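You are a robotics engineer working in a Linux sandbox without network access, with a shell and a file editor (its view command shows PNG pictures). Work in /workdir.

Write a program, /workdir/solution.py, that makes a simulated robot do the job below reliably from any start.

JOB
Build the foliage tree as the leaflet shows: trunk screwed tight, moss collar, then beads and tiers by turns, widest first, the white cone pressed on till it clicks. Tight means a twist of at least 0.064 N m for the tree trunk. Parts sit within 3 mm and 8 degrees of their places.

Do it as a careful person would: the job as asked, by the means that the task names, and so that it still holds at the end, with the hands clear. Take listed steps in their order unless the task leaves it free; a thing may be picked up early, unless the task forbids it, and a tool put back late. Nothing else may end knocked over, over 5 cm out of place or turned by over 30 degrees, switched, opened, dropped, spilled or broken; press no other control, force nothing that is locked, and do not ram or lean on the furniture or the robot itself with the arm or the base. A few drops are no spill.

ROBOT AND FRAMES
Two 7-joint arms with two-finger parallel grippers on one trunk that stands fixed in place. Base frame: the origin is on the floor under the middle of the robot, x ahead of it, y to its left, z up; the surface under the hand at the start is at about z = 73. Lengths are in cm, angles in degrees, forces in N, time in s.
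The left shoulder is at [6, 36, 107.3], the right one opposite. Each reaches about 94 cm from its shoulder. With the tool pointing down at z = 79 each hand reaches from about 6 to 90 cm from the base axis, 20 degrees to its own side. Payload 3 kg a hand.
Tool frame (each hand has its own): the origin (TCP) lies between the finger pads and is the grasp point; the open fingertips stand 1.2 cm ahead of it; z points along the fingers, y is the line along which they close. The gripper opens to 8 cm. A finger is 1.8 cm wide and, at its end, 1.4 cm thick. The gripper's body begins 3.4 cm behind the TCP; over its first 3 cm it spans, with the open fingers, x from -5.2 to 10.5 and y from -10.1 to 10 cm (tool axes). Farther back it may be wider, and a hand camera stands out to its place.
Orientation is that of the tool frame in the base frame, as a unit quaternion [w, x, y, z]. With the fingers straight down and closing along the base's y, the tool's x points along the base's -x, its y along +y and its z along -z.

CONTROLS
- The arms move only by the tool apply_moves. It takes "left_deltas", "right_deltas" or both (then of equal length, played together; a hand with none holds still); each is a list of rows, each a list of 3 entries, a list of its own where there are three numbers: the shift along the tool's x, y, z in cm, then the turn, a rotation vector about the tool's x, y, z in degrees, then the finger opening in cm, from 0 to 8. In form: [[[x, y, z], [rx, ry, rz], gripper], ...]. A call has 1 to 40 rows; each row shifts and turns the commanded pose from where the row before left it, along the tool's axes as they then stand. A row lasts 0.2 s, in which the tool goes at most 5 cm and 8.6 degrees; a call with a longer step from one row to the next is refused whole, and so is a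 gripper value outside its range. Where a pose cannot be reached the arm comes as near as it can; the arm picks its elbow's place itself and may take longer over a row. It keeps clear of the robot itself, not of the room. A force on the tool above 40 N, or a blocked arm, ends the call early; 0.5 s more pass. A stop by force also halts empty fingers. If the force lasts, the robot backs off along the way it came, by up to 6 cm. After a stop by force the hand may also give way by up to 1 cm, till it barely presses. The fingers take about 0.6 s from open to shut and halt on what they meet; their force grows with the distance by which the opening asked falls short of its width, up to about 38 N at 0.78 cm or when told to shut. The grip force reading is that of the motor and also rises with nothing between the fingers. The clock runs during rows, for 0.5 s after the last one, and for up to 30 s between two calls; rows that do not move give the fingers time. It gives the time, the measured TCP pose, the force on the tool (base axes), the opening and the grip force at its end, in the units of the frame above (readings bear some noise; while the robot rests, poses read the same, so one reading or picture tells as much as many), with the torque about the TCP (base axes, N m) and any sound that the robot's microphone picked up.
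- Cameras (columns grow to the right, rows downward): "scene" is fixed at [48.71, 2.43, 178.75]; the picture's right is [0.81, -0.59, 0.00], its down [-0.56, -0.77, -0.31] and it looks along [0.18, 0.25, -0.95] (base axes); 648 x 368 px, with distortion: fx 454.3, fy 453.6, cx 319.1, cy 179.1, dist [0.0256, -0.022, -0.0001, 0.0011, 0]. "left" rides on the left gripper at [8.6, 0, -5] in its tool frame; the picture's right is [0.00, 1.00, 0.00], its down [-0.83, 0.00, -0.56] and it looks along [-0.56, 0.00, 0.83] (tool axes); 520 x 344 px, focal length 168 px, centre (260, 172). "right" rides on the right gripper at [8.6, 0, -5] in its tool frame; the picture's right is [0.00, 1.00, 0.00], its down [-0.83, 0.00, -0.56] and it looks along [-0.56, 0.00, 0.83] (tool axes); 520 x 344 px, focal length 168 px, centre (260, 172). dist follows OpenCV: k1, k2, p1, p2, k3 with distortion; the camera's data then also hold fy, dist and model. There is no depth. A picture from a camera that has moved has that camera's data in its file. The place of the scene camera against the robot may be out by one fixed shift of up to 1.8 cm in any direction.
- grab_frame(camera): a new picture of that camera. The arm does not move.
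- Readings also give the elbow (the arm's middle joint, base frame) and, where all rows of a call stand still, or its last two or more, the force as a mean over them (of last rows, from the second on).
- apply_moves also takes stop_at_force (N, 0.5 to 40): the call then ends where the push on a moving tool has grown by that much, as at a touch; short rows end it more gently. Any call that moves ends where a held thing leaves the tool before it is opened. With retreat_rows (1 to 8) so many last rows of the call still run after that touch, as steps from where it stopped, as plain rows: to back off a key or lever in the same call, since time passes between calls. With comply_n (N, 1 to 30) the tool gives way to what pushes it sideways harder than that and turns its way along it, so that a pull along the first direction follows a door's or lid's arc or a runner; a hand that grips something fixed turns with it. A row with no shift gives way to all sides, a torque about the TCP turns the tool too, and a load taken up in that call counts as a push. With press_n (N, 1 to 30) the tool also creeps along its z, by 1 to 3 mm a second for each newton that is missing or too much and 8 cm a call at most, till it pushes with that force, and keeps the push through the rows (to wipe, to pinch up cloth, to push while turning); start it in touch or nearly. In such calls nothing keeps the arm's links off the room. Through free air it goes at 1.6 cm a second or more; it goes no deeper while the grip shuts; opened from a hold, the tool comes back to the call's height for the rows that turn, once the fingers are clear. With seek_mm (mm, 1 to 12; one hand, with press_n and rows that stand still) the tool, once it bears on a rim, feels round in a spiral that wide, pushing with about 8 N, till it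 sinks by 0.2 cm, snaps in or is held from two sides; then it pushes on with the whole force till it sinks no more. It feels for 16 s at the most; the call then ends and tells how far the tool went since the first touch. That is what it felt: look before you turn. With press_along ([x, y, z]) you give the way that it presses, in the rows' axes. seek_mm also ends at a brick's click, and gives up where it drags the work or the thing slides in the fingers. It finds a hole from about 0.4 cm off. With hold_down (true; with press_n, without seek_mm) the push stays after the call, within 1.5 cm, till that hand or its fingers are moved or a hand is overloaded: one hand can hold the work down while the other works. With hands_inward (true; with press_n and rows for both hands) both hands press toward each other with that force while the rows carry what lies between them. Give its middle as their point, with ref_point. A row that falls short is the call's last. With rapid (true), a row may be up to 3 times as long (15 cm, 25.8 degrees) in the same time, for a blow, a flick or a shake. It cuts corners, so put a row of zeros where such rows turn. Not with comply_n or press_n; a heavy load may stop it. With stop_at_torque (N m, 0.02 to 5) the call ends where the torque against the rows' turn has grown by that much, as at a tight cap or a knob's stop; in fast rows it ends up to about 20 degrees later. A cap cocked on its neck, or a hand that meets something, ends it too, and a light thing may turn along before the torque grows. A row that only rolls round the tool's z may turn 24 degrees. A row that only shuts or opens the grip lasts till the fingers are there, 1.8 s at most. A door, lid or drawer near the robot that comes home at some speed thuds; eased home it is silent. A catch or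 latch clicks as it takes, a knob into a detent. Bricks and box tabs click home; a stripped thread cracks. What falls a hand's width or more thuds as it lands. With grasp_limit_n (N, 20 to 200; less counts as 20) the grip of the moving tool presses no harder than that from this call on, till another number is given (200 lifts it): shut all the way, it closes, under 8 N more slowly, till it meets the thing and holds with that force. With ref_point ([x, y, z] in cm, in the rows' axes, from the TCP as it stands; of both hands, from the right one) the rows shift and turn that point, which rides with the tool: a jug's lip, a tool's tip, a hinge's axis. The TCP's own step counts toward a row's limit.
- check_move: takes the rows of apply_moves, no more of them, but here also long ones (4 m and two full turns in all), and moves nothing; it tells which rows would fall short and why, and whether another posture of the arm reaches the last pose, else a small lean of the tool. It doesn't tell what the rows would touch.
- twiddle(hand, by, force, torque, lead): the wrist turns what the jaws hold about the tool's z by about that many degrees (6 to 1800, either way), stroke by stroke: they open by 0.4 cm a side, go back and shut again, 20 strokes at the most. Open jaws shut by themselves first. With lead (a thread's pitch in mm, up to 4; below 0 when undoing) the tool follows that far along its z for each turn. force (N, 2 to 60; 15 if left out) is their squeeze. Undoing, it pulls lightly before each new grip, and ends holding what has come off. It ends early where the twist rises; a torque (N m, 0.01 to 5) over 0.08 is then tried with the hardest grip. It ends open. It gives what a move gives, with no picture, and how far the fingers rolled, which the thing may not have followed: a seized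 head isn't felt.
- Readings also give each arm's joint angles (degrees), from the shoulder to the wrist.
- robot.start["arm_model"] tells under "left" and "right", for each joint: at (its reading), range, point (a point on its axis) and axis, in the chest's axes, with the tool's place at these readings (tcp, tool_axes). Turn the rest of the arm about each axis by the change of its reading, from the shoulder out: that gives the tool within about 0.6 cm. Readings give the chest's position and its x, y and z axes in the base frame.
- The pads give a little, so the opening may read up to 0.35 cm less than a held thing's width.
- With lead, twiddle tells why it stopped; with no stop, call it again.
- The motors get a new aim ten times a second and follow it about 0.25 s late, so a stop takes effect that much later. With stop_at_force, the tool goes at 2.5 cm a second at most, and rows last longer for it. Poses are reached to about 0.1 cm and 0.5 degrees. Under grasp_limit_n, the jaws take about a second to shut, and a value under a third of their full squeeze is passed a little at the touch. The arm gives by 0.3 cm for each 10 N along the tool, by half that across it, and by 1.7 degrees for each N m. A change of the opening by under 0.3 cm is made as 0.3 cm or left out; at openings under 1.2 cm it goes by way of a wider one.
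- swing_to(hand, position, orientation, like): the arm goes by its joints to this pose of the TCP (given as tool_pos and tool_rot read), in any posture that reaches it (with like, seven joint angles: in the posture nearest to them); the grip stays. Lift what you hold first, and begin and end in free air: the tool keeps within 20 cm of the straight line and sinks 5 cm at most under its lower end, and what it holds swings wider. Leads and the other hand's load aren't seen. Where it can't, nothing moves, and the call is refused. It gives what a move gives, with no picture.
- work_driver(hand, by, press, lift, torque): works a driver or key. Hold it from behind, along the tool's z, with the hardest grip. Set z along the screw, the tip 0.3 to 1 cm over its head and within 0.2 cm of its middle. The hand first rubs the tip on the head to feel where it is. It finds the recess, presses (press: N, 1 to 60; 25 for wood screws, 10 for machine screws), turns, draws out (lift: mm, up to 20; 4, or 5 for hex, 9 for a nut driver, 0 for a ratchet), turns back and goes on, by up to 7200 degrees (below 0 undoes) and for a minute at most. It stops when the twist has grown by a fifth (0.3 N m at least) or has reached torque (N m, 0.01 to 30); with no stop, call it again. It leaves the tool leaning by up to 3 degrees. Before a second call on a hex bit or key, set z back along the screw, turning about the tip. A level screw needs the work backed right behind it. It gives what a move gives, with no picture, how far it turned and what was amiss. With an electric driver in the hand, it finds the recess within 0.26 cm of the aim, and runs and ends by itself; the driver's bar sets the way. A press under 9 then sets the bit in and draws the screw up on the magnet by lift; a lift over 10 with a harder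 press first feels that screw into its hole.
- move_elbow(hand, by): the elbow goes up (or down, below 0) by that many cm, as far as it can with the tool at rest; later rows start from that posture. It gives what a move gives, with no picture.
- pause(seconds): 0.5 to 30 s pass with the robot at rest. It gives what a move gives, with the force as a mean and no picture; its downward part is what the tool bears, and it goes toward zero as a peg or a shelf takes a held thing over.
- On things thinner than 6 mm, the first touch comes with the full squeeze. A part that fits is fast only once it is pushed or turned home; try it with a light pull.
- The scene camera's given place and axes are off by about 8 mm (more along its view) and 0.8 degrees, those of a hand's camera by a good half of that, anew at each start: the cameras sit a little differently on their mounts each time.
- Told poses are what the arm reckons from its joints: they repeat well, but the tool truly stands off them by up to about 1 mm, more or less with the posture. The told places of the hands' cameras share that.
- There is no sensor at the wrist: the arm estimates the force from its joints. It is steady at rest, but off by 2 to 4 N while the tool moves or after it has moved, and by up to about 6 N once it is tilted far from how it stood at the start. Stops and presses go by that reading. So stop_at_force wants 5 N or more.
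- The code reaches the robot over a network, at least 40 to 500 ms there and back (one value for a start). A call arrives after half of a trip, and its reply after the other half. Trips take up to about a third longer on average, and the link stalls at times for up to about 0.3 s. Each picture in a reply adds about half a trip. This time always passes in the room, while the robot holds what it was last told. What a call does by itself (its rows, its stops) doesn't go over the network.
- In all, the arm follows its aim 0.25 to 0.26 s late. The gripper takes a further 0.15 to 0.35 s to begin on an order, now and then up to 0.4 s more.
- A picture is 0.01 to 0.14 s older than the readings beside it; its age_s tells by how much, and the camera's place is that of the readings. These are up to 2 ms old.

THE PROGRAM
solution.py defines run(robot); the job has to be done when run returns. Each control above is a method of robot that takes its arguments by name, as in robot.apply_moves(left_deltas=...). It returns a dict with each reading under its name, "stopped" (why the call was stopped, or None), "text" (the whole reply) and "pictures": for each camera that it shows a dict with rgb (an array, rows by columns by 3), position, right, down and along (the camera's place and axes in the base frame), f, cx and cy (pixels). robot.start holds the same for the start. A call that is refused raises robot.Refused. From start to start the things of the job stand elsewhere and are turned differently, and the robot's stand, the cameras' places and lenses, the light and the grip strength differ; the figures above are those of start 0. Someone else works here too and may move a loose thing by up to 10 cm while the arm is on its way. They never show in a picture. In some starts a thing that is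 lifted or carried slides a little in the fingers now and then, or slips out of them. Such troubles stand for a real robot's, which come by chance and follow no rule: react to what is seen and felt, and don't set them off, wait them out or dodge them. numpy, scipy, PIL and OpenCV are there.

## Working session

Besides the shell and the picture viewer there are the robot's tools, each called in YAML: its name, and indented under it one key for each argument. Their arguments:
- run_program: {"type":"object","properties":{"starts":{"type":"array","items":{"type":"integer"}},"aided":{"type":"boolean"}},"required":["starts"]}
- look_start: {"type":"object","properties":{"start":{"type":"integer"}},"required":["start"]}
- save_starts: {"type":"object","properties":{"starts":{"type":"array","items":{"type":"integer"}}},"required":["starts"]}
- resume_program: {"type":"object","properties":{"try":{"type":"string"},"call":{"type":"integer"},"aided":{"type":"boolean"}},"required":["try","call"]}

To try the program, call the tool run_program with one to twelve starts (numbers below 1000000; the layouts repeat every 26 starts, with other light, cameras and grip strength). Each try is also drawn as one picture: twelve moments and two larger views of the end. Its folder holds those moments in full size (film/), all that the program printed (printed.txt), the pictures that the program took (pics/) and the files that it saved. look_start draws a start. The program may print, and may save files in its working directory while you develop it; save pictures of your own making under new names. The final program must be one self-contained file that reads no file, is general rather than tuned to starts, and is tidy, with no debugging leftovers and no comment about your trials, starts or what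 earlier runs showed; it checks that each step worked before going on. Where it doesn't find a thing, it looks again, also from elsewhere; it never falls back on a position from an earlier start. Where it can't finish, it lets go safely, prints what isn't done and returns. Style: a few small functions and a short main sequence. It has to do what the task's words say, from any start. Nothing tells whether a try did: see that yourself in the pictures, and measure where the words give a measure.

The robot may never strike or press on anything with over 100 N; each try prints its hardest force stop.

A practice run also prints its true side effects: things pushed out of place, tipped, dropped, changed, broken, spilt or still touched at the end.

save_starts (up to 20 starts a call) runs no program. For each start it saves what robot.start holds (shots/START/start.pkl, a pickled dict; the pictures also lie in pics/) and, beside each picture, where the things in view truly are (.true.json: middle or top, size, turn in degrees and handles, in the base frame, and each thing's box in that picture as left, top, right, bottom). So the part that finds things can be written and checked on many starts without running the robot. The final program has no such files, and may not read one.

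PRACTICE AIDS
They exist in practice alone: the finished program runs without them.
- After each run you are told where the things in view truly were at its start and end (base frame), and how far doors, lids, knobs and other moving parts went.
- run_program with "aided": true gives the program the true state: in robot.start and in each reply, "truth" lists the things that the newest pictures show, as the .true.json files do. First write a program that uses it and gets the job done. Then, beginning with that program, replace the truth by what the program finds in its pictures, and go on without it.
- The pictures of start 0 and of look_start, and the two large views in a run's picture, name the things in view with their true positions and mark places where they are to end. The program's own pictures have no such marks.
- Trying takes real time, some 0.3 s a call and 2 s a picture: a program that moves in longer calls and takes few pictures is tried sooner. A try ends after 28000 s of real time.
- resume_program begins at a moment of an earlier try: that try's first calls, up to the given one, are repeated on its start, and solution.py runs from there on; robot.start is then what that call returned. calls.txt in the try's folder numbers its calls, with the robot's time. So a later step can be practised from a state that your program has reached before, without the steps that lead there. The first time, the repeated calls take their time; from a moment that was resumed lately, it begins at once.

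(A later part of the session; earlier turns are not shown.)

```bash
cd /workdir && sed -n 1,420p src/d_job.py
```

```text
# ------------------------------------------------------------------------------------------------------------ the job

AROUND = np.r_[[0 * UP], 0.16 * compass(np.arange(0, 360, 60)), 0.32 * compass(np.arange(0, 360, 40))]


def grips(part):
    """The TCP places and tool axes that hold the part, and a cost for each."""
    kind = part.kind
    if part.stands:
        choices, sink = (YAWS, np.arange(-10, 41, 10), [kind.tips]), 0
    else:
        along = np.arange(kind.tips + 1.4, kind.tips / 3, -1.5)
        choices, sink = (bearing(part.axis) + np.array([0, 180]), np.arange(-30, 51, 10), along), min(kind.radius - 0.2, 0.8)
    yaw, lean, along = (each.ravel() for each in np.meshgrid(*choices))
    rots = attitude(yaw, lean)
    cost = 0.025 * np.abs(lean - (0 if kind is TRUNK else 15)) - 0.05 * along
    return part.foot + np.outer(along, part.axis) + np.outer(tip_drop(rots) - sink, UP), rots, cost


def in_tool(part, pos, rot):
    return Part(part.kind, (part.ends - pos) @ rot)


def best(findings):
    """Of findings that end in a score, the best one."""
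    return max(findings, key=lambda finding: finding[-1])


class Job:
    """What is known of the board and the parts, and the steps of the work."""

    high = property(lambda self: self.floor + 29)
    shoulder = property(lambda self: self.floor + BASE.height + SHOULDER)
    pin = property(lambda self: self.floor + BASE.height + TRUNK.height)
    seat = property(lambda self: self.tree(self.done + 1)[-1])
    load = property(lambda self: Part(self.held.kind, self.arm.pos + self.held.ends @ self.arm.rot.T))
    holding = property(lambda self: self.held is not None and self.arm.gap > 0.6 * self.held.kind.width)

    def __init__(self, robot):
        self.robot, self.arm, self.idle, self.done, self.setbacks = robot, Arm(robot, "left"), Arm(robot, "right"), 0, 0
        self.home, self.floor, self.wall, self.ahead = self.arm.shoulder, TABLE + BOARD, np.array([0, 0, 0, 99]), np.array([1.0, 0, 0])
        self.middle = self.half = self.wood = self.base = self.held = self.source = self.taken = None
        self.views, self.loose, self.holder, self.calibrated, self.fumbled = [], [], [], False, False

    def tree(self, count):
        """The base and the first 'count' parts at their places."""
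        parts, level = [Part.at(BASE, np.r_[self.base, self.floor])], self.floor + BASE.height
        for kind in ORDER[:count]:
            parts.append(Part.at(kind, np.r_[self.base, level]))
            level += kind.height * (kind is not TRUNK)
        return parts

    def others(self, part=None):
        return [other for other in self.loose if other is not part] + self.tree(self.done)

    def plan(self, places, rots, cost, opening, things):
        room = [(0, 0, 0, 0)] + self.holder + columns(things)
        return self.arm.plan(np.broadcast_to(places, (len(rots), 3)), rots, cost, self.high, opening, room, self.floor, self.wall)

    # Looking

    def look_down(self, aim):
        rots = attitude(YAWS, 30)
        stances = self.plan(np.r_[aim[:2], self.high] - 14 * self.ahead, rots, -8 * rots[:, :, 2] @ self.ahead, 8, [])
        require(stances, "the arm can't get to where it would look from")
        self.arm.swing(stances[0], self.high)
        return self.arm.look()

    def look_closely(self, point):
        """Two views of a point, from its left and right and from as low as the things allow."""
        for rise, lean in product(range(0, 24, 4), (15, 35)):
            rots = attitude(YAWS, lean)
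            lefts, rights = (self.plan(point + rise * UP + rots @ [0, side, -4], rots, -8 * rots[:, :, 2] @ self.ahead, 8, self.others())
                             for side in (-4, 4))
            for left, right in ((left, right) for left in lefts for right in rights if left.index == right.index and min(left.room, right.room) > 1.5):
                self.arm.swing(left, self.high)
                return [self.arm.look_from(stance.pos, stance.rot) for stance in (left, right)]
        raise OutOfReach("the arm can't get to where it would look from")

    def find_board(self):
        """The board is the largest patch of light wood; the leaflet stands behind it and leans back."""
        for aim in self.home + [(66, -10, 0), (66, -45, 0), (60, 25, 0)]:
            for _ in range(3):
                view, grid = self.look_down(aim), chart(aim, (40, 60), self.floor)
                tone = view.read(view.tone, grid)
                wood = (np.linalg.norm((tone - WOOD) * [1, 1, 0.3], axis=2) < 0.33) & (view.read(view.open, grid) > 0.9)
                patches = cv2.connectedComponents(cv2.morphologyEx(np.uint8(wood), cv2.MORPH_OPEN, np.ones((5, 5))))[1]
                patch = patches == 1 + np.argmax(np.bincount(patches.ravel(), minlength=2)[1:])
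                if patch.sum() * PITCH ** 2 < 400:
                    break
                corners = cv2.boxPoints(cv2.minAreaRect(np.float32(grid[patch][:, :2])))
                short, long = sorted(np.diff(corners[:3], axis=0), key=np.linalg.norm)
                self.middle, self.half = np.r_[corners.mean(0), 0], np.linalg.norm([short, long], axis=1) / 2
                self.ahead, self.wood = np.r_[unit(short) * np.sign(short[0]), 0], np.median(tone[patch], 0)
                if apart(aim, self.middle) < 4:
                    normal = 0.45 * UP - 0.89 * self.ahead
                    self.wall = np.r_[normal, -normal @ (self.middle + (self.half[0] + 2) * self.ahead + (self.floor - 1) * UP)]
                    return
                aim = self.middle
        self.middle = None
        raise Setback("the board is not in sight")

    def margin(self, points):
        """How far inside the board's edge the points lie."""
        return np.min(self.half - np.abs((points - self.middle) @ np.c_[self.ahead, np.cross(UP, self.ahead)]), -1)

    def resting(self, kind, place, axis=UP):
        """A part that stands or lies on the board, or on the table beside it."""
        level = self.floor - BOARD * (self.margin(place) < 0) + (kind.rest + kind.height / 2 if axis[2] else kind.radius)
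        return Part.about(kind, np.r_[place[:2], level], axis)

    def spot(self, kind, levels, hidden=(), near=None, span=0.0, heading=0.0):
        """The likeliest place for a thing of this kind in the overhead views, and its likeness there."""
        views = [view.without(hidden, self.floor) for view in self.views]
        grid = chart(self.middle, np.abs(np.c_[self.ahead, np.cross(UP, self.ahead)][:2]) @ self.half + 12, self.floor)
        score = np.mean([likeness(views, kind, grid + level * UP, span, heading) for level in levels], 0)
        on_table = -likeness(views, kind._replace(colours=("table", "wood")), grid, span, heading)
        score = np.where(self.margin(grid) > 0, score, np.minimum(score, on_table) - 0.1)
        score -= sum(apart(grid, other.foot) < (other.kind.radius if kind in TIERS else 2) for other in self.loose)
        score -= near is not None and apart(grid, near) > 11
        return grid.reshape(-1, 3)[score.argmax()], score.max()

    def survey(self):
        """Look over the whole board, after a setback from elsewhere, for the tree and the parts that are still loose."""
        middle, along = self.middle + (0, 12, -5)[self.setbacks % 3] * self.ahead, 0.55 * self.half[1] * np.cross(UP, self.ahead)
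        self.views, self.loose = [self.look_down(middle + side * along) for side in (0, 1, -1)], []
        for view in self.views:
            view.name_colours(self.wood)
        crown, level = (CROWN, 6.5) if TIERS[0] in ORDER[:self.done] else (BASE, 3.7)
        foot, score = self.spot(crown, [level], near=self.base)
        require(score > 0.4, "the tree's base is not in sight")
        if not self.done or apart(foot, self.base) > 1.5:
            self.base = foot[:2]
        if not self.done:
            self.find_trunk()
        hidden = columns(self.others()) + self.holder
        for kind in sorted(ORDER[max(1, self.done):], key=lambda kind: -kind.radius):
            foot, score = self.spot(kind, [1.2 if kind in TIERS else 0.7], hidden)
            if score > 0.33:
                self.loose.append(self.resting(kind, foot))
                hidden += [(*foot[:2], 0.8, self.floor + 2)] * (kind in TIERS)

    def find_trunk(self):
        """The trunk stands in its holder or on the base, or else it lies somewhere."""
        foot = self.spot(TRUNK, range(5, 15))[0]
        trunk, score = fit(self.views, Part.at(TRUNK, foot + (BASE.height + 0.3) * UP * (apart(foot, self.base) < BASE.radius)), 1.5 * LEVEL)
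        if score < 0.45:
            heading, middle, _ = best((heading, *self.spot(TRUNK, [1, 2.5], span=7, heading=heading)) for heading in range(0, 180, 10))
            trunk, score = fit(self.views, Part.about(TRUNK, middle + 2 * UP, compass(heading)), 1.5 * np.eye(3), 0.3)
        require(score > 0.4, "the trunk is not in sight")
        if trunk.stands and not self.holder:
            self.holder = [(*foot[:2], 3, self.floor + HOLDER)]
        self.loose.append(trunk)

    def find_stray(self, kind):
        """A small part that has fallen onto the tree or its base, in a list."""
        hidden = columns(self.tree(self.done)[1:2]) + self.holder
        levels = np.arange(3, self.seat.foot[2] - self.floor + 1.5)
        level, foot, score = best((level, *self.spot(kind, [level], hidden, self.base)) for level in levels)
        return [Part.at(kind, foot + (level - 0.7) * UP)] if score > 0.33 and kind not in TIERS else []

    def examine(self, part):
        """See from close by how a loose part stands or lies."""
        kind, guesses = part.kind, []
        views = self.look_closely(part.ends[1] if part.stands else part.middle + 6 * UP)
        found, score = fit(views, part, 1.2 * LEVEL, profile=TIP if kind is TRUNK and part.stands else None)
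        if not part.stands:
            guesses = [part, Part(kind, part.ends[::-1])]
        elif score < 0.55 and kind is not TRUNK:
            headings = bearing(self.home - part.foot) + np.arange(-75, {BEAD: 90, CONE: 270}.get(kind, -75), 30)
            guesses = [part] + [Part.at(kind, part.foot + kind.radius * UP - 0.6 * axis, axis) for axis in compass(headings)]
        found, score = best([(found, score + 0.08 * part.stands)]
                            + [fit(views, guess, np.diag([1, 1, 1.6]), min(0.35, 1.5 / kind.height)) for guess in guesses])
        require(score > 0.42, f"the {kind.name} has gone from its place")
        flat = self.resting(kind, found.middle, UP if found.stands else compass(bearing(found.axis)))
        found = flat if np.abs(flat.ends - found.ends)[:, 2].max() < 0.7 else found
        self.loose = [found if other is part else other for other in self.loose]
        return found

    def calibrate(self):
        """Feel the board's level beside the collar, and find the camera's mount from views of it from two sides."""
        collar = next((part for part in self.loose if part.kind is COLLAR), None)
        require(collar, "the moss collar is not in sight")
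        things = [Part(part.kind._replace(radius=part.kind.radius + 5 * (part.kind is TRUNK)), part.ends) for part in self.others(collar)]
        collar = fit(self.views, collar, [*(1.5 * LEVEL), 3 * UP])[0]
        places, rots, _ = grips(collar)
        stances = self.plan(places, rots, 3 * np.abs(rots[:, 2, 0]), 8, things)
        opposite = [stance for stance in stances if stance.rot[:, 1] @ stances[0].rot[:, 1] < -0.9]
        require(opposite, "there is no room to look round the moss collar")
        views = []
        for stance in (stances[0], opposite[0]):
            self.arm.swing(stance, self.high)
            for side, rise in ((0, 16), (-5, 7), (5, 7), (0, 3)):
                views.append(self.arm.look_from(stance.pos + side * stance.rot[:, 1] + rise * UP, stance.rot))
        require(self.arm.feel(5, step=0.15), "the fingers did not find the board")
        self.arm.rest()
        floor = self.arm.pos[2] - tip_drop(self.arm.rot)
        self.arm.rise(self.arm.pos[2] + 5)
        mount, worst = solve_mount(views, Part.at(COLLAR, np.r_[collar.foot[:2], floor]), self.arm.mount)
        require(worst < 6, "the views of the moss collar disagree")
        self.arm.mount, self.floor, self.calibrated = mount, floor, True

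    def sight_trunk(self, views):
        """Measure where the trunk stands; False if it isn't about where it was."""
        tip, score = fit(views, self.tree(1)[1], 1.2 * LEVEL, profile=TIP)
        if score > 0.45:
            self.base = tip.foot[:2]
        return score > 0.45

    def inspect(self):
        """Look at the tree, and count the next part as done if it is home."""
        seat, cone = self.seat, ORDER[self.done] is CONE
        views = self.look_closely(np.r_[self.base, self.pin + 4 * cone])
        if self.arm.snapped if cone else self.sight_trunk(views):
            self.done += rim_colour(views, self.seat, self.wood) == ("green" if seat.kind in TIERS else seat.kind.colours[0])

    # Handling

    def deliveries(self, held, rot, goal, things):
        """The stances that bring a part, taken with the tool axes rot, to its goal."""
        heading = bearing(rot @ held.axis)
        axis, yaws = (UP, YAWS) if goal.stands else (compass(heading), bearing(goal.axis) - heading + np.array([-20, 0, 20]))
        turns = Rotation.from_rotvec(np.outer(yaws, UP), degrees=True) * Rotation.align_vectors(axis, rot @ held.axis)[0]
        rots = turns.as_matrix() @ rot
        return self.plan(goal.foot - rots @ held.foot, rots, np.zeros(len(rots)), held.kind.width + 1.2, things)

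    def choose(self, part, goal, things):
        """A stance in which to take the part so that it can be brought to its goal, or None."""
        tried = set()
        for stance in self.plan(*grips(part), part.kind.width + 1.6, self.others(part)):
            held = in_tool(part, stance.pos, stance.rot)
            hold = tuple(held.ends.round(1).ravel())
            if hold not in tried and self.deliveries(held, stance.rot, goal, things):
                return stance
            tried.add(hold)

    def take(self, part, stance):
        """Look at the part once more from just above it, and grip it."""
        arm, kind, tall = self.arm, part.kind, part.kind is TRUNK and part.stands
        arm.swing(stance, self.high)
        view = arm.look_from(stance.pos + (7 if tall else 4.5) * UP, stance.rot)
        found, score = fit([view], part, 0.8 * LEVEL, profile=TIP if tall else None)
        require(score > 0.42, f"the {kind.name} has gone from its place")
        pos, arm.opening = stance.pos + found.foot - part.foot, kind.width + 1.6
        arm.settle(pos + (3 if tall else 1.2) * UP, stance.rot)
        arm.feel(arm.pos[2] - pos[2], step=0.3)
        require(arm.pos[2] - pos[2] < 0.5, f"the fingers landed on something by the {kind.name}")
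        arm.grip(0)
        require(-0.6 < arm.gap - kind.width < 0.3, f"the fingers missed the {kind.name}")
        self.source, self.taken, self.held = found, arm.rot, Part(kind, in_tool(found, arm.pos, arm.rot).ends * [1, 0, 1])
        self.loose = [other for other in self.loose if other is not part]

    def carry(self, goal, level, things, side=0.0):
        """Bring the held part's foot to a level over its goal, or that far to one side of it."""
        stances = self.deliveries(self.held, self.taken, goal, things)
        require(stances, f"the {goal.kind.name} can't be brought to its place")
        self.arm.swing(stances[0], self.high)
        self.arm.settle(np.r_[goal.foot[:2], level] + side * stances[0].rot[:, 1], stances[0].rot, self.held.foot)

    def touch_off(self, level, lift):
        """Feel for a known level with the held part, to learn how far that has slid in the fingers."""
        arm = self.arm
        require(arm.feel(self.load.foot[2] - level + 0.7, step=0.2) and self.holding, f"the {self.held.kind.name} finds no footing")
        arm.rest()
        self.held = Part(self.held.kind, self.held.ends - (self.load.foot[2] - level) * arm.rot[2])
        arm.go(arm.pos + lift * UP)

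    def lower(self, goal, rim):
        """Lower the held part from over a rim to its goal, feeling round till it goes in."""
        rot, level = Rotation.align_vectors(goal.axis, self.load.axis)[0].as_matrix() @ self.arm.rot, rim + 0.6
        for offset in AROUND:
            self.arm.settle(np.r_[goal.foot[:2], level] + offset, rot, self.held.foot)
            self.arm.feel(level - goal.foot[2], step=0.2)
            require(self.holding, f"the {goal.kind.name} slipped out")
            if self.load.foot[2] < goal.foot[2] + 0.7:
                return
            level = self.load.foot[2] + 0.4
        raise Setback(f"the {goal.kind.name} does not go on")

    def release(self):
        """Let go, rise clear and open wide."""
        self.arm.grip(self.held.kind.width + 1.4 if self.held else max(self.arm.opening, self.arm.gap + 1.4))
        self.held = None
        self.arm.move(np.r_[self.arm.pos[:2], min(self.high, self.arm.pos[2] + 6)])
        self.arm.opening = 8

    def set_down(self, goal):
        """Put the held part on the board, or the trunk into its holder."""
        level = goal.foot[2]
        self.carry(goal, level + HOLDER + 1.5, self.others())
        if goal.kind is TRUNK and goal.stands:
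            self.lower(Part(TRUNK, goal.ends + UP), level + HOLDER + 0.5)
        self.arm.feel(self.load.foot[2] - level + 0.2)
        self.release()

    def free_places(self, part):
        """Places on the board that are clear of the tree and all else, those near the working arm first."""
        grid, size = chart(self.middle, (50, 50), self.floor)[::6, ::6].reshape(-1, 3), max(part.kind.radius, 4.3)
        things = np.array(self.holder + columns(self.others(part)))
        free = (apart(grid[:, None], things) - things[:, 2]).min(1) > size + 1
        grid = grid[free & (self.margin(grid) > 4.3) & (apart(grid, self.base) > 18.3)]
        return grid[np.argsort(apart(grid, self.home) + 0.3 * apart(grid, part.foot))]

    def relocate(self, part):
        """Move a part to where it is easy to take. A lying trunk is stood up, a smaller part turned toward the arm."""
        kind = part.kind
        for place in self.free_places(part)[::3]:
            goal = self.resting(kind, place, UP if part.stands or kind is TRUNK else compass(bearing(self.home - place)))
            stance = self.choose(part, goal, self.others(part))
            if stance:
                self.take(part, stance)
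                return self.set_down(goal)
        raise OutOfReach(f"the {kind.name} is out of the hand's reach")

    def change_hands(self):
        self.arm.park(self.high)
        self.arm, self.idle = self.idle, self.arm

    def pass_over(self, part):
        """Have the other arm bring a part within reach."""
        self.change_hands()
        try:
            self.relocate(self.examine(part))
        finally:
            self.recover()
            self.change_hands()

    def cramped(self):
        """A part that can be taken now, but hardly once the tree stands."""
        rings = [part for part in self.loose if part.kind is not TRUNK]
        for part in rings:
            built = max(i for i, kind in enumerate(ORDER) if kind is part.kind)
            now, later = (self.plan(*grips(part), part.kind.width + 1.6, things) for things in
                          (self.others(part), [other for other in rings if other is not part] + self.tree(built)))
            if now and not (later and later[0].room > 2):
                return part

    # Building

    def advance(self):
        """Check the last step, look over the board and do the next thing."""
        if self.middle is None:
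            self.find_board()
        if self.done and self.fumbled:
            self.free_tip()
        if self.done:
            self.inspect()
        if self.done == len(ORDER):
            return
        self.survey()
        if not self.calibrated:
            return self.calibrate()
        cramped = None if self.done or self.setbacks > 3 else self.cramped()
        if cramped:
            return self.relocate(self.examine(cramped))
        kind = ORDER[self.done]
        parts = sorted((part for part in self.loose if part.kind is kind), key=lambda part: apart(part.foot, self.base))
        if kind is TRUNK and parts[0].stands and apart(parts[0].foot, self.base) < 0.8:
            return self.screw_trunk()
        if len(parts) < ORDER[self.done:].count(kind) and self.setbacks < 5:
            parts = self.find_stray(kind) + parts
        require(parts, f"the {kind.name} is not in sight")
        try:
            self.fetch(self.examine(parts[0]))
        except OutOfReach:
            self.pass_over(parts[0])

    def fetch(self, part):
        """Take the next part and put it on, or else move it to a better place."""
        kind, level = part.kind, self.seat.foot[2]
        level = level if kind in (TRUNK, CONE) else max(level + 0.2, self.pin - 3.9 - kind.tips)
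        goal, things = Part.at(kind, np.r_[self.base, level]), [other for other in self.others(part) if other.kind is not TRUNK]
        stance = (part.stands or kind is not TRUNK) and self.choose(part, goal, things)
        if not stance:
            return self.relocate(part)
        self.take(part, stance)
        self.fumbled = True
        (self.stand_trunk if kind is TRUNK else self.mount_part)(goal, things)
        self.fumbled = False
        self.release()

    def stand_trunk(self, goal, things):
        """Stand the trunk on the base's stud."""
        arm, top = self.arm, self.floor + BASE.height
        self.carry(goal, top + STUD + 2, things, side=3)
        self.touch_off(top, STUD + 0.8)
        view = arm.look()
        (trunk, seen), (base, score) = fit([view], self.load, (), 0.07, 0.83, FOOT), fit([view], self.tree(0)[0], 1.2 * LEVEL)
        require(seen > 0.4, "the trunk sits badly in the fingers")
        require(score > 0.33, "the base has gone from its place")
        self.held = in_tool(trunk, arm.pos, arm.rot)
        self.lower(Part.at(TRUNK, np.r_[base.foot[:2], goal.foot[2]]), top + STUD)
        require(self.load.foot[2] > top + 0.22, "the trunk has missed the stud")

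    def straddle(self, level, opening, turn=0):
        """Bring the fingers straight down round the trunk's tip, to have their ends at that level."""
        pos, rots = np.r_[self.base, level + 1.2], attitude(YAWS, 0)
        stances = self.plan(pos, rots, -3 * np.abs(rots[:, :, 1] @ compass(turn + 90)), opening, self.tree(0))
        require(stances, "the trunk is out of the hand's reach")
        self.arm.swing(stances[0], self.high)
        self.arm.opening = opening
        self.arm.settle(pos + 4.5 * UP, stances[0].rot)
        self.arm.feel(4.5, step=0.3)

    def screw_trunk(self):
        require(self.sight_trunk(self.look_closely(np.r_[self.base, self.pin + 0.4])), "the trunk is not standing on the base")
        self.straddle(self.shoulder - 2.2, 6)
        for _ in range(4):
            stopped = self.arm.call("twiddle", hand=self.arm.side, by=1800, force=15, torque=0.11, lead=1.25)
            if stopped:
                break
        self.release()
        require("torque asked" in (stopped or ""), "the trunk does not get tight")
        self.done, self.fumbled = 1, False

    def mount_part(self, goal, things):
        """Thread a ring onto the trunk, to slide home from there, or put the cone on."""
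        self.carry(goal, self.pin + 2, things, side=0.85 if goal.kind is CONE else 1.1)
        self.touch_off(self.pin, 0.6)
        self.arm.snapped = False
```

```bash
cd /workdir && sed -n 420,900p src/d_job.py; cat src/z_debug.py
```

```text
        self.arm.snapped = False
        self.lower(goal, self.pin)
        if goal.kind is CONE:
            self.press_cone()

    def press_cone(self):
        for force in (25, 35):
            if not self.arm.snapped:
                self.arm.feel(1.2, step=0.1, force=force)
        require(self.arm.snapped, "the cone does not click")

    def free_tip(self):
        """Pinch at the tip from two sides: a fallen ring that is caught there slides home, and the cone gets pressed on."""
        kind, self.fumbled = ORDER[self.done], False
        for turn in (0, 90):
            self.straddle(self.shoulder + kind.tips + (0.5 if kind is CONE else 0.1), kind.width + 2.2, turn)
            self.arm.grip(kind.width - 0.9)
            caught = self.arm.gap > kind.width - 0.6
            if caught and kind is CONE:
                self.press_cone()
            self.arm.grip(kind.width + 1.4)
            self.release()
            if not caught or kind is CONE:
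                return

    def recover(self):
        """Put back what the hand still holds, and get it free."""
        try:
            if self.holding:
                self.set_down(self.source)
        except (Setback, self.robot.Refused):
            self.arm.feel(self.arm.pos[2] - self.floor, step=0.5)
        self.release()


def run(robot):
    job = Job(robot)
    job.idle.park(job.high)
    tries, complaint = 0, ""
    while job.done < len(ORDER) and tries < 16:
        done = job.done
        try:
            job.advance()
            job.setbacks = 0
        except (Setback, robot.Refused) as trouble:
            complaint, job.setbacks = str(trouble), job.setbacks + 1
            print("Setback:", complaint)
            job.recover()
        tries = 0 if job.done > done else tries + 1
    job.arm.park(job.high + 4)
    left = ", ".join(kind.name for kind in ORDER[job.done:])
    print(f"Not done ({complaint}): {left}." if left else "The tree is built.")


# ---------------------------------------------------------------- development logging
import pickle as _pickle, sys as _sys, time as _time, traceback as _tb
np.set_printoptions(precision=2, suppress=True, linewidth=200)
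_LINES = []
_NAMES = {"moss collar": "moss collar", "spacer bead": "bead", "white cone topper": "white cone", "tree trunk": "trunk", "concrete tree base": "base",
          **{k + " tier": k + " tier" for k in ("widest", "wide", "middle", "narrow", "narrowest")}}
def note(*a):
    _LINES.append(' '.join(map(str, a)))
def _where():
    f = _sys._getframe(2); out = []
    while f:
        n = f.f_code.co_name
        if n in vars(Job) and n != 'advance' or n == 'solve_mount': out.append(n)
        f = f.f_back
    return '/'.join(out[::-1])
class Logged:
    def __init__(s, robot):
        s.r = robot; s.start = robot.start; s.Refused = robot.Refused; s.last = robot.start; s.log = []; s.n = 0; s.fits = []
        s.truth = robot.start.get('truth')
    def __getattr__(s, name):
        def f(**kw):
            s.n += 1
            try: r = getattr(s.r, name)(**kw)
            except s.Refused as e:
                note(f'  #{s.n} {name} REFUSED {e}'); raise
            if r.get('truth') is not None: s.truth = r['truth']
            if name == 'grab_frame':
                p = r['pictures'][kw['camera']]
                s.log.append(dict(n=s.n, tag=_where(), cam=kw['camera'], done=JOB.done, mount=JOB.arm.mount, floor=JOB.floor, held=JOB.held and (JOB.held.kind.name, JOB.held.ends),
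                                  pic={k: (cv2.imencode('.png', v)[1] if k == 'rgb' else v) for k, v in p.items()},
                                  state={k: v for k, v in s.last.items() if k not in ('pictures', 'truth', 'text', 'arm_model')}, truth=r.get('truth')))
            elif name != 'check_move':
                s.last = r
                extra = [l for l in r['text'].split('\n') if not l.startswith(('left', 'right', 'chest', 'clock', 'truth', 'stops so far'))]
                h = 'right' if 'right_deltas' in kw or kw.get('hand') == 'right' or name == 'pause' and JOB.arm.side == 'right' else 'left'
                note(f"  #{s.n} {r['clock']:.0f}s {name[:5]} {_where()[-24:]} {r[h+'_tool_pos']} gap {r[h+'_finger_gap']} F {r[h+'_force']} q {[round(a) for a in r[h+'_joint angles']]}", ' | '.join(e[:70] for e in extra))
            return r
        return f
    def save(s):
        open('notes.txt', 'w').write('\n'.join(_LINES) + '\n')
        _pickle.dump(dict(log=s.log, fits=s.fits, start={k: v for k, v in s.start.items() if k != 'pictures'}), open('log.pkl', 'wb'))
def _true(kind, near):
    c = [t for t in LOG.truth or [] if _NAMES.get(t['name']) == kind.name]
    if not c: return ''
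    t = min(c, key=lambda t: np.linalg.norm(np.array(t['centre']) - near.ends.mean(0)))
    return f"err {(near.ends.mean(0) - t['centre'])[:2]} top {near.ends[:, 2].max() - t['foot_top_z'][1]:.2f} tilt {t['tilt']}"
_fit = fit
def fit(views, part, *a, **k):
    p, sc = _fit(views, part, *a, **k); w = _where()
    if 'solve_mount' not in w:
        note(f'FIT {w} {p.kind.name} pic{len(LOG.log) - 1} score {sc:.2f} foot {p.foot} moved {p.foot - part.foot} axis {p.axis}', _true(p.kind, p))
        LOG.fits.append(dict(tag=w, pic=len(LOG.log) - 1, views=len(views), kind=p.kind.name, start=part.ends, ends=p.ends, score=sc))
    return p, sc
_solve = solve_mount
def solve_mount(views, target, mount):
    m, w = _solve(views, target, mount); note('MOUNT', m[:3], np.degrees(m[3:] - mount[3:]), 'worst %.1f' % w, 'floor %.2f' % target.foot[2]); return m, w
def _wrap(name, after=None):
    old = getattr(Job, name)
    def new(self, *a, **k):
        r = old(self, *a, **k)
        if after: after(self, a, r)
        return r
    setattr(Job, name, new)
_init = Job.__init__
def _new_init(self, robot):
    global JOB
    JOB = self; _init(self, robot)
Job.__init__ = _new_init
_wrap('spot', lambda j, a, r: _SPOTS.append(f'{a[0].name[:9]}({r[0][0]:.1f},{r[0][1]:.1f}):{r[1]:.2f}'))
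_SPOTS = []
_wrap('survey', lambda j, a, r: (note(f'SURVEY done={j.done} pic{len(LOG.log) - 1}', *_SPOTS), _SPOTS.clear()))
_wrap('find_board', lambda j, a, r: note('BOARD', j.middle, j.half, j.ahead, j.wood))
_wrap('choose', lambda j, a, r: note('CHOOSE', a[0].kind.name, a[0].foot, '->', a[1].foot, r and f'room {r.room:.1f} z {r.rot[:, 2]} q {r.posture.round()}'))
_wrap('find_stray', lambda j, a, r: (note('STRAY', r, *_SPOTS), _SPOTS.clear()))
_wrap('examine', lambda j, a, r: note('EXAMINED', r.kind.name, r.foot, r.axis, _true(r.kind, r)))
_wrap('inspect', lambda j, a, r: note('INSPECTED done', j.done, 'base', j.base))
_wrap('touch_off', lambda j, a, r: note('TOUCHED', j.held.kind.name, 'slid %.2f' % ((in_tool(j.source, *_TOOK[-1]).foot - j.held.foot) @ j.arm.rot[2]), j.load.foot))
_TOOK = []
_wrap('take', lambda j, a, r: _TOOK.append((j.arm.pos, j.arm.rot)))
_wrap('change_hands', lambda j, a, r: note('HANDS', j.arm.side))
_wrap('lower', lambda j, a, r: note('LOWERED', a[0].kind.name, j.load.foot, 'goal', a[0].foot))
_print = print
def print(*a):
    note('PRINT', *a); _print(f'[{LOG.n}]', *a)
_run = run
def run(robot):
    global LOG
    LOG = Logged(robot); t = _time.process_time()
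    try: _run(LOG)
    except Exception as e: note(_tb.format_exc()); _print("CRASH", repr(e))
    finally: note('CPU', _time.process_time() - t); LOG.save()
```

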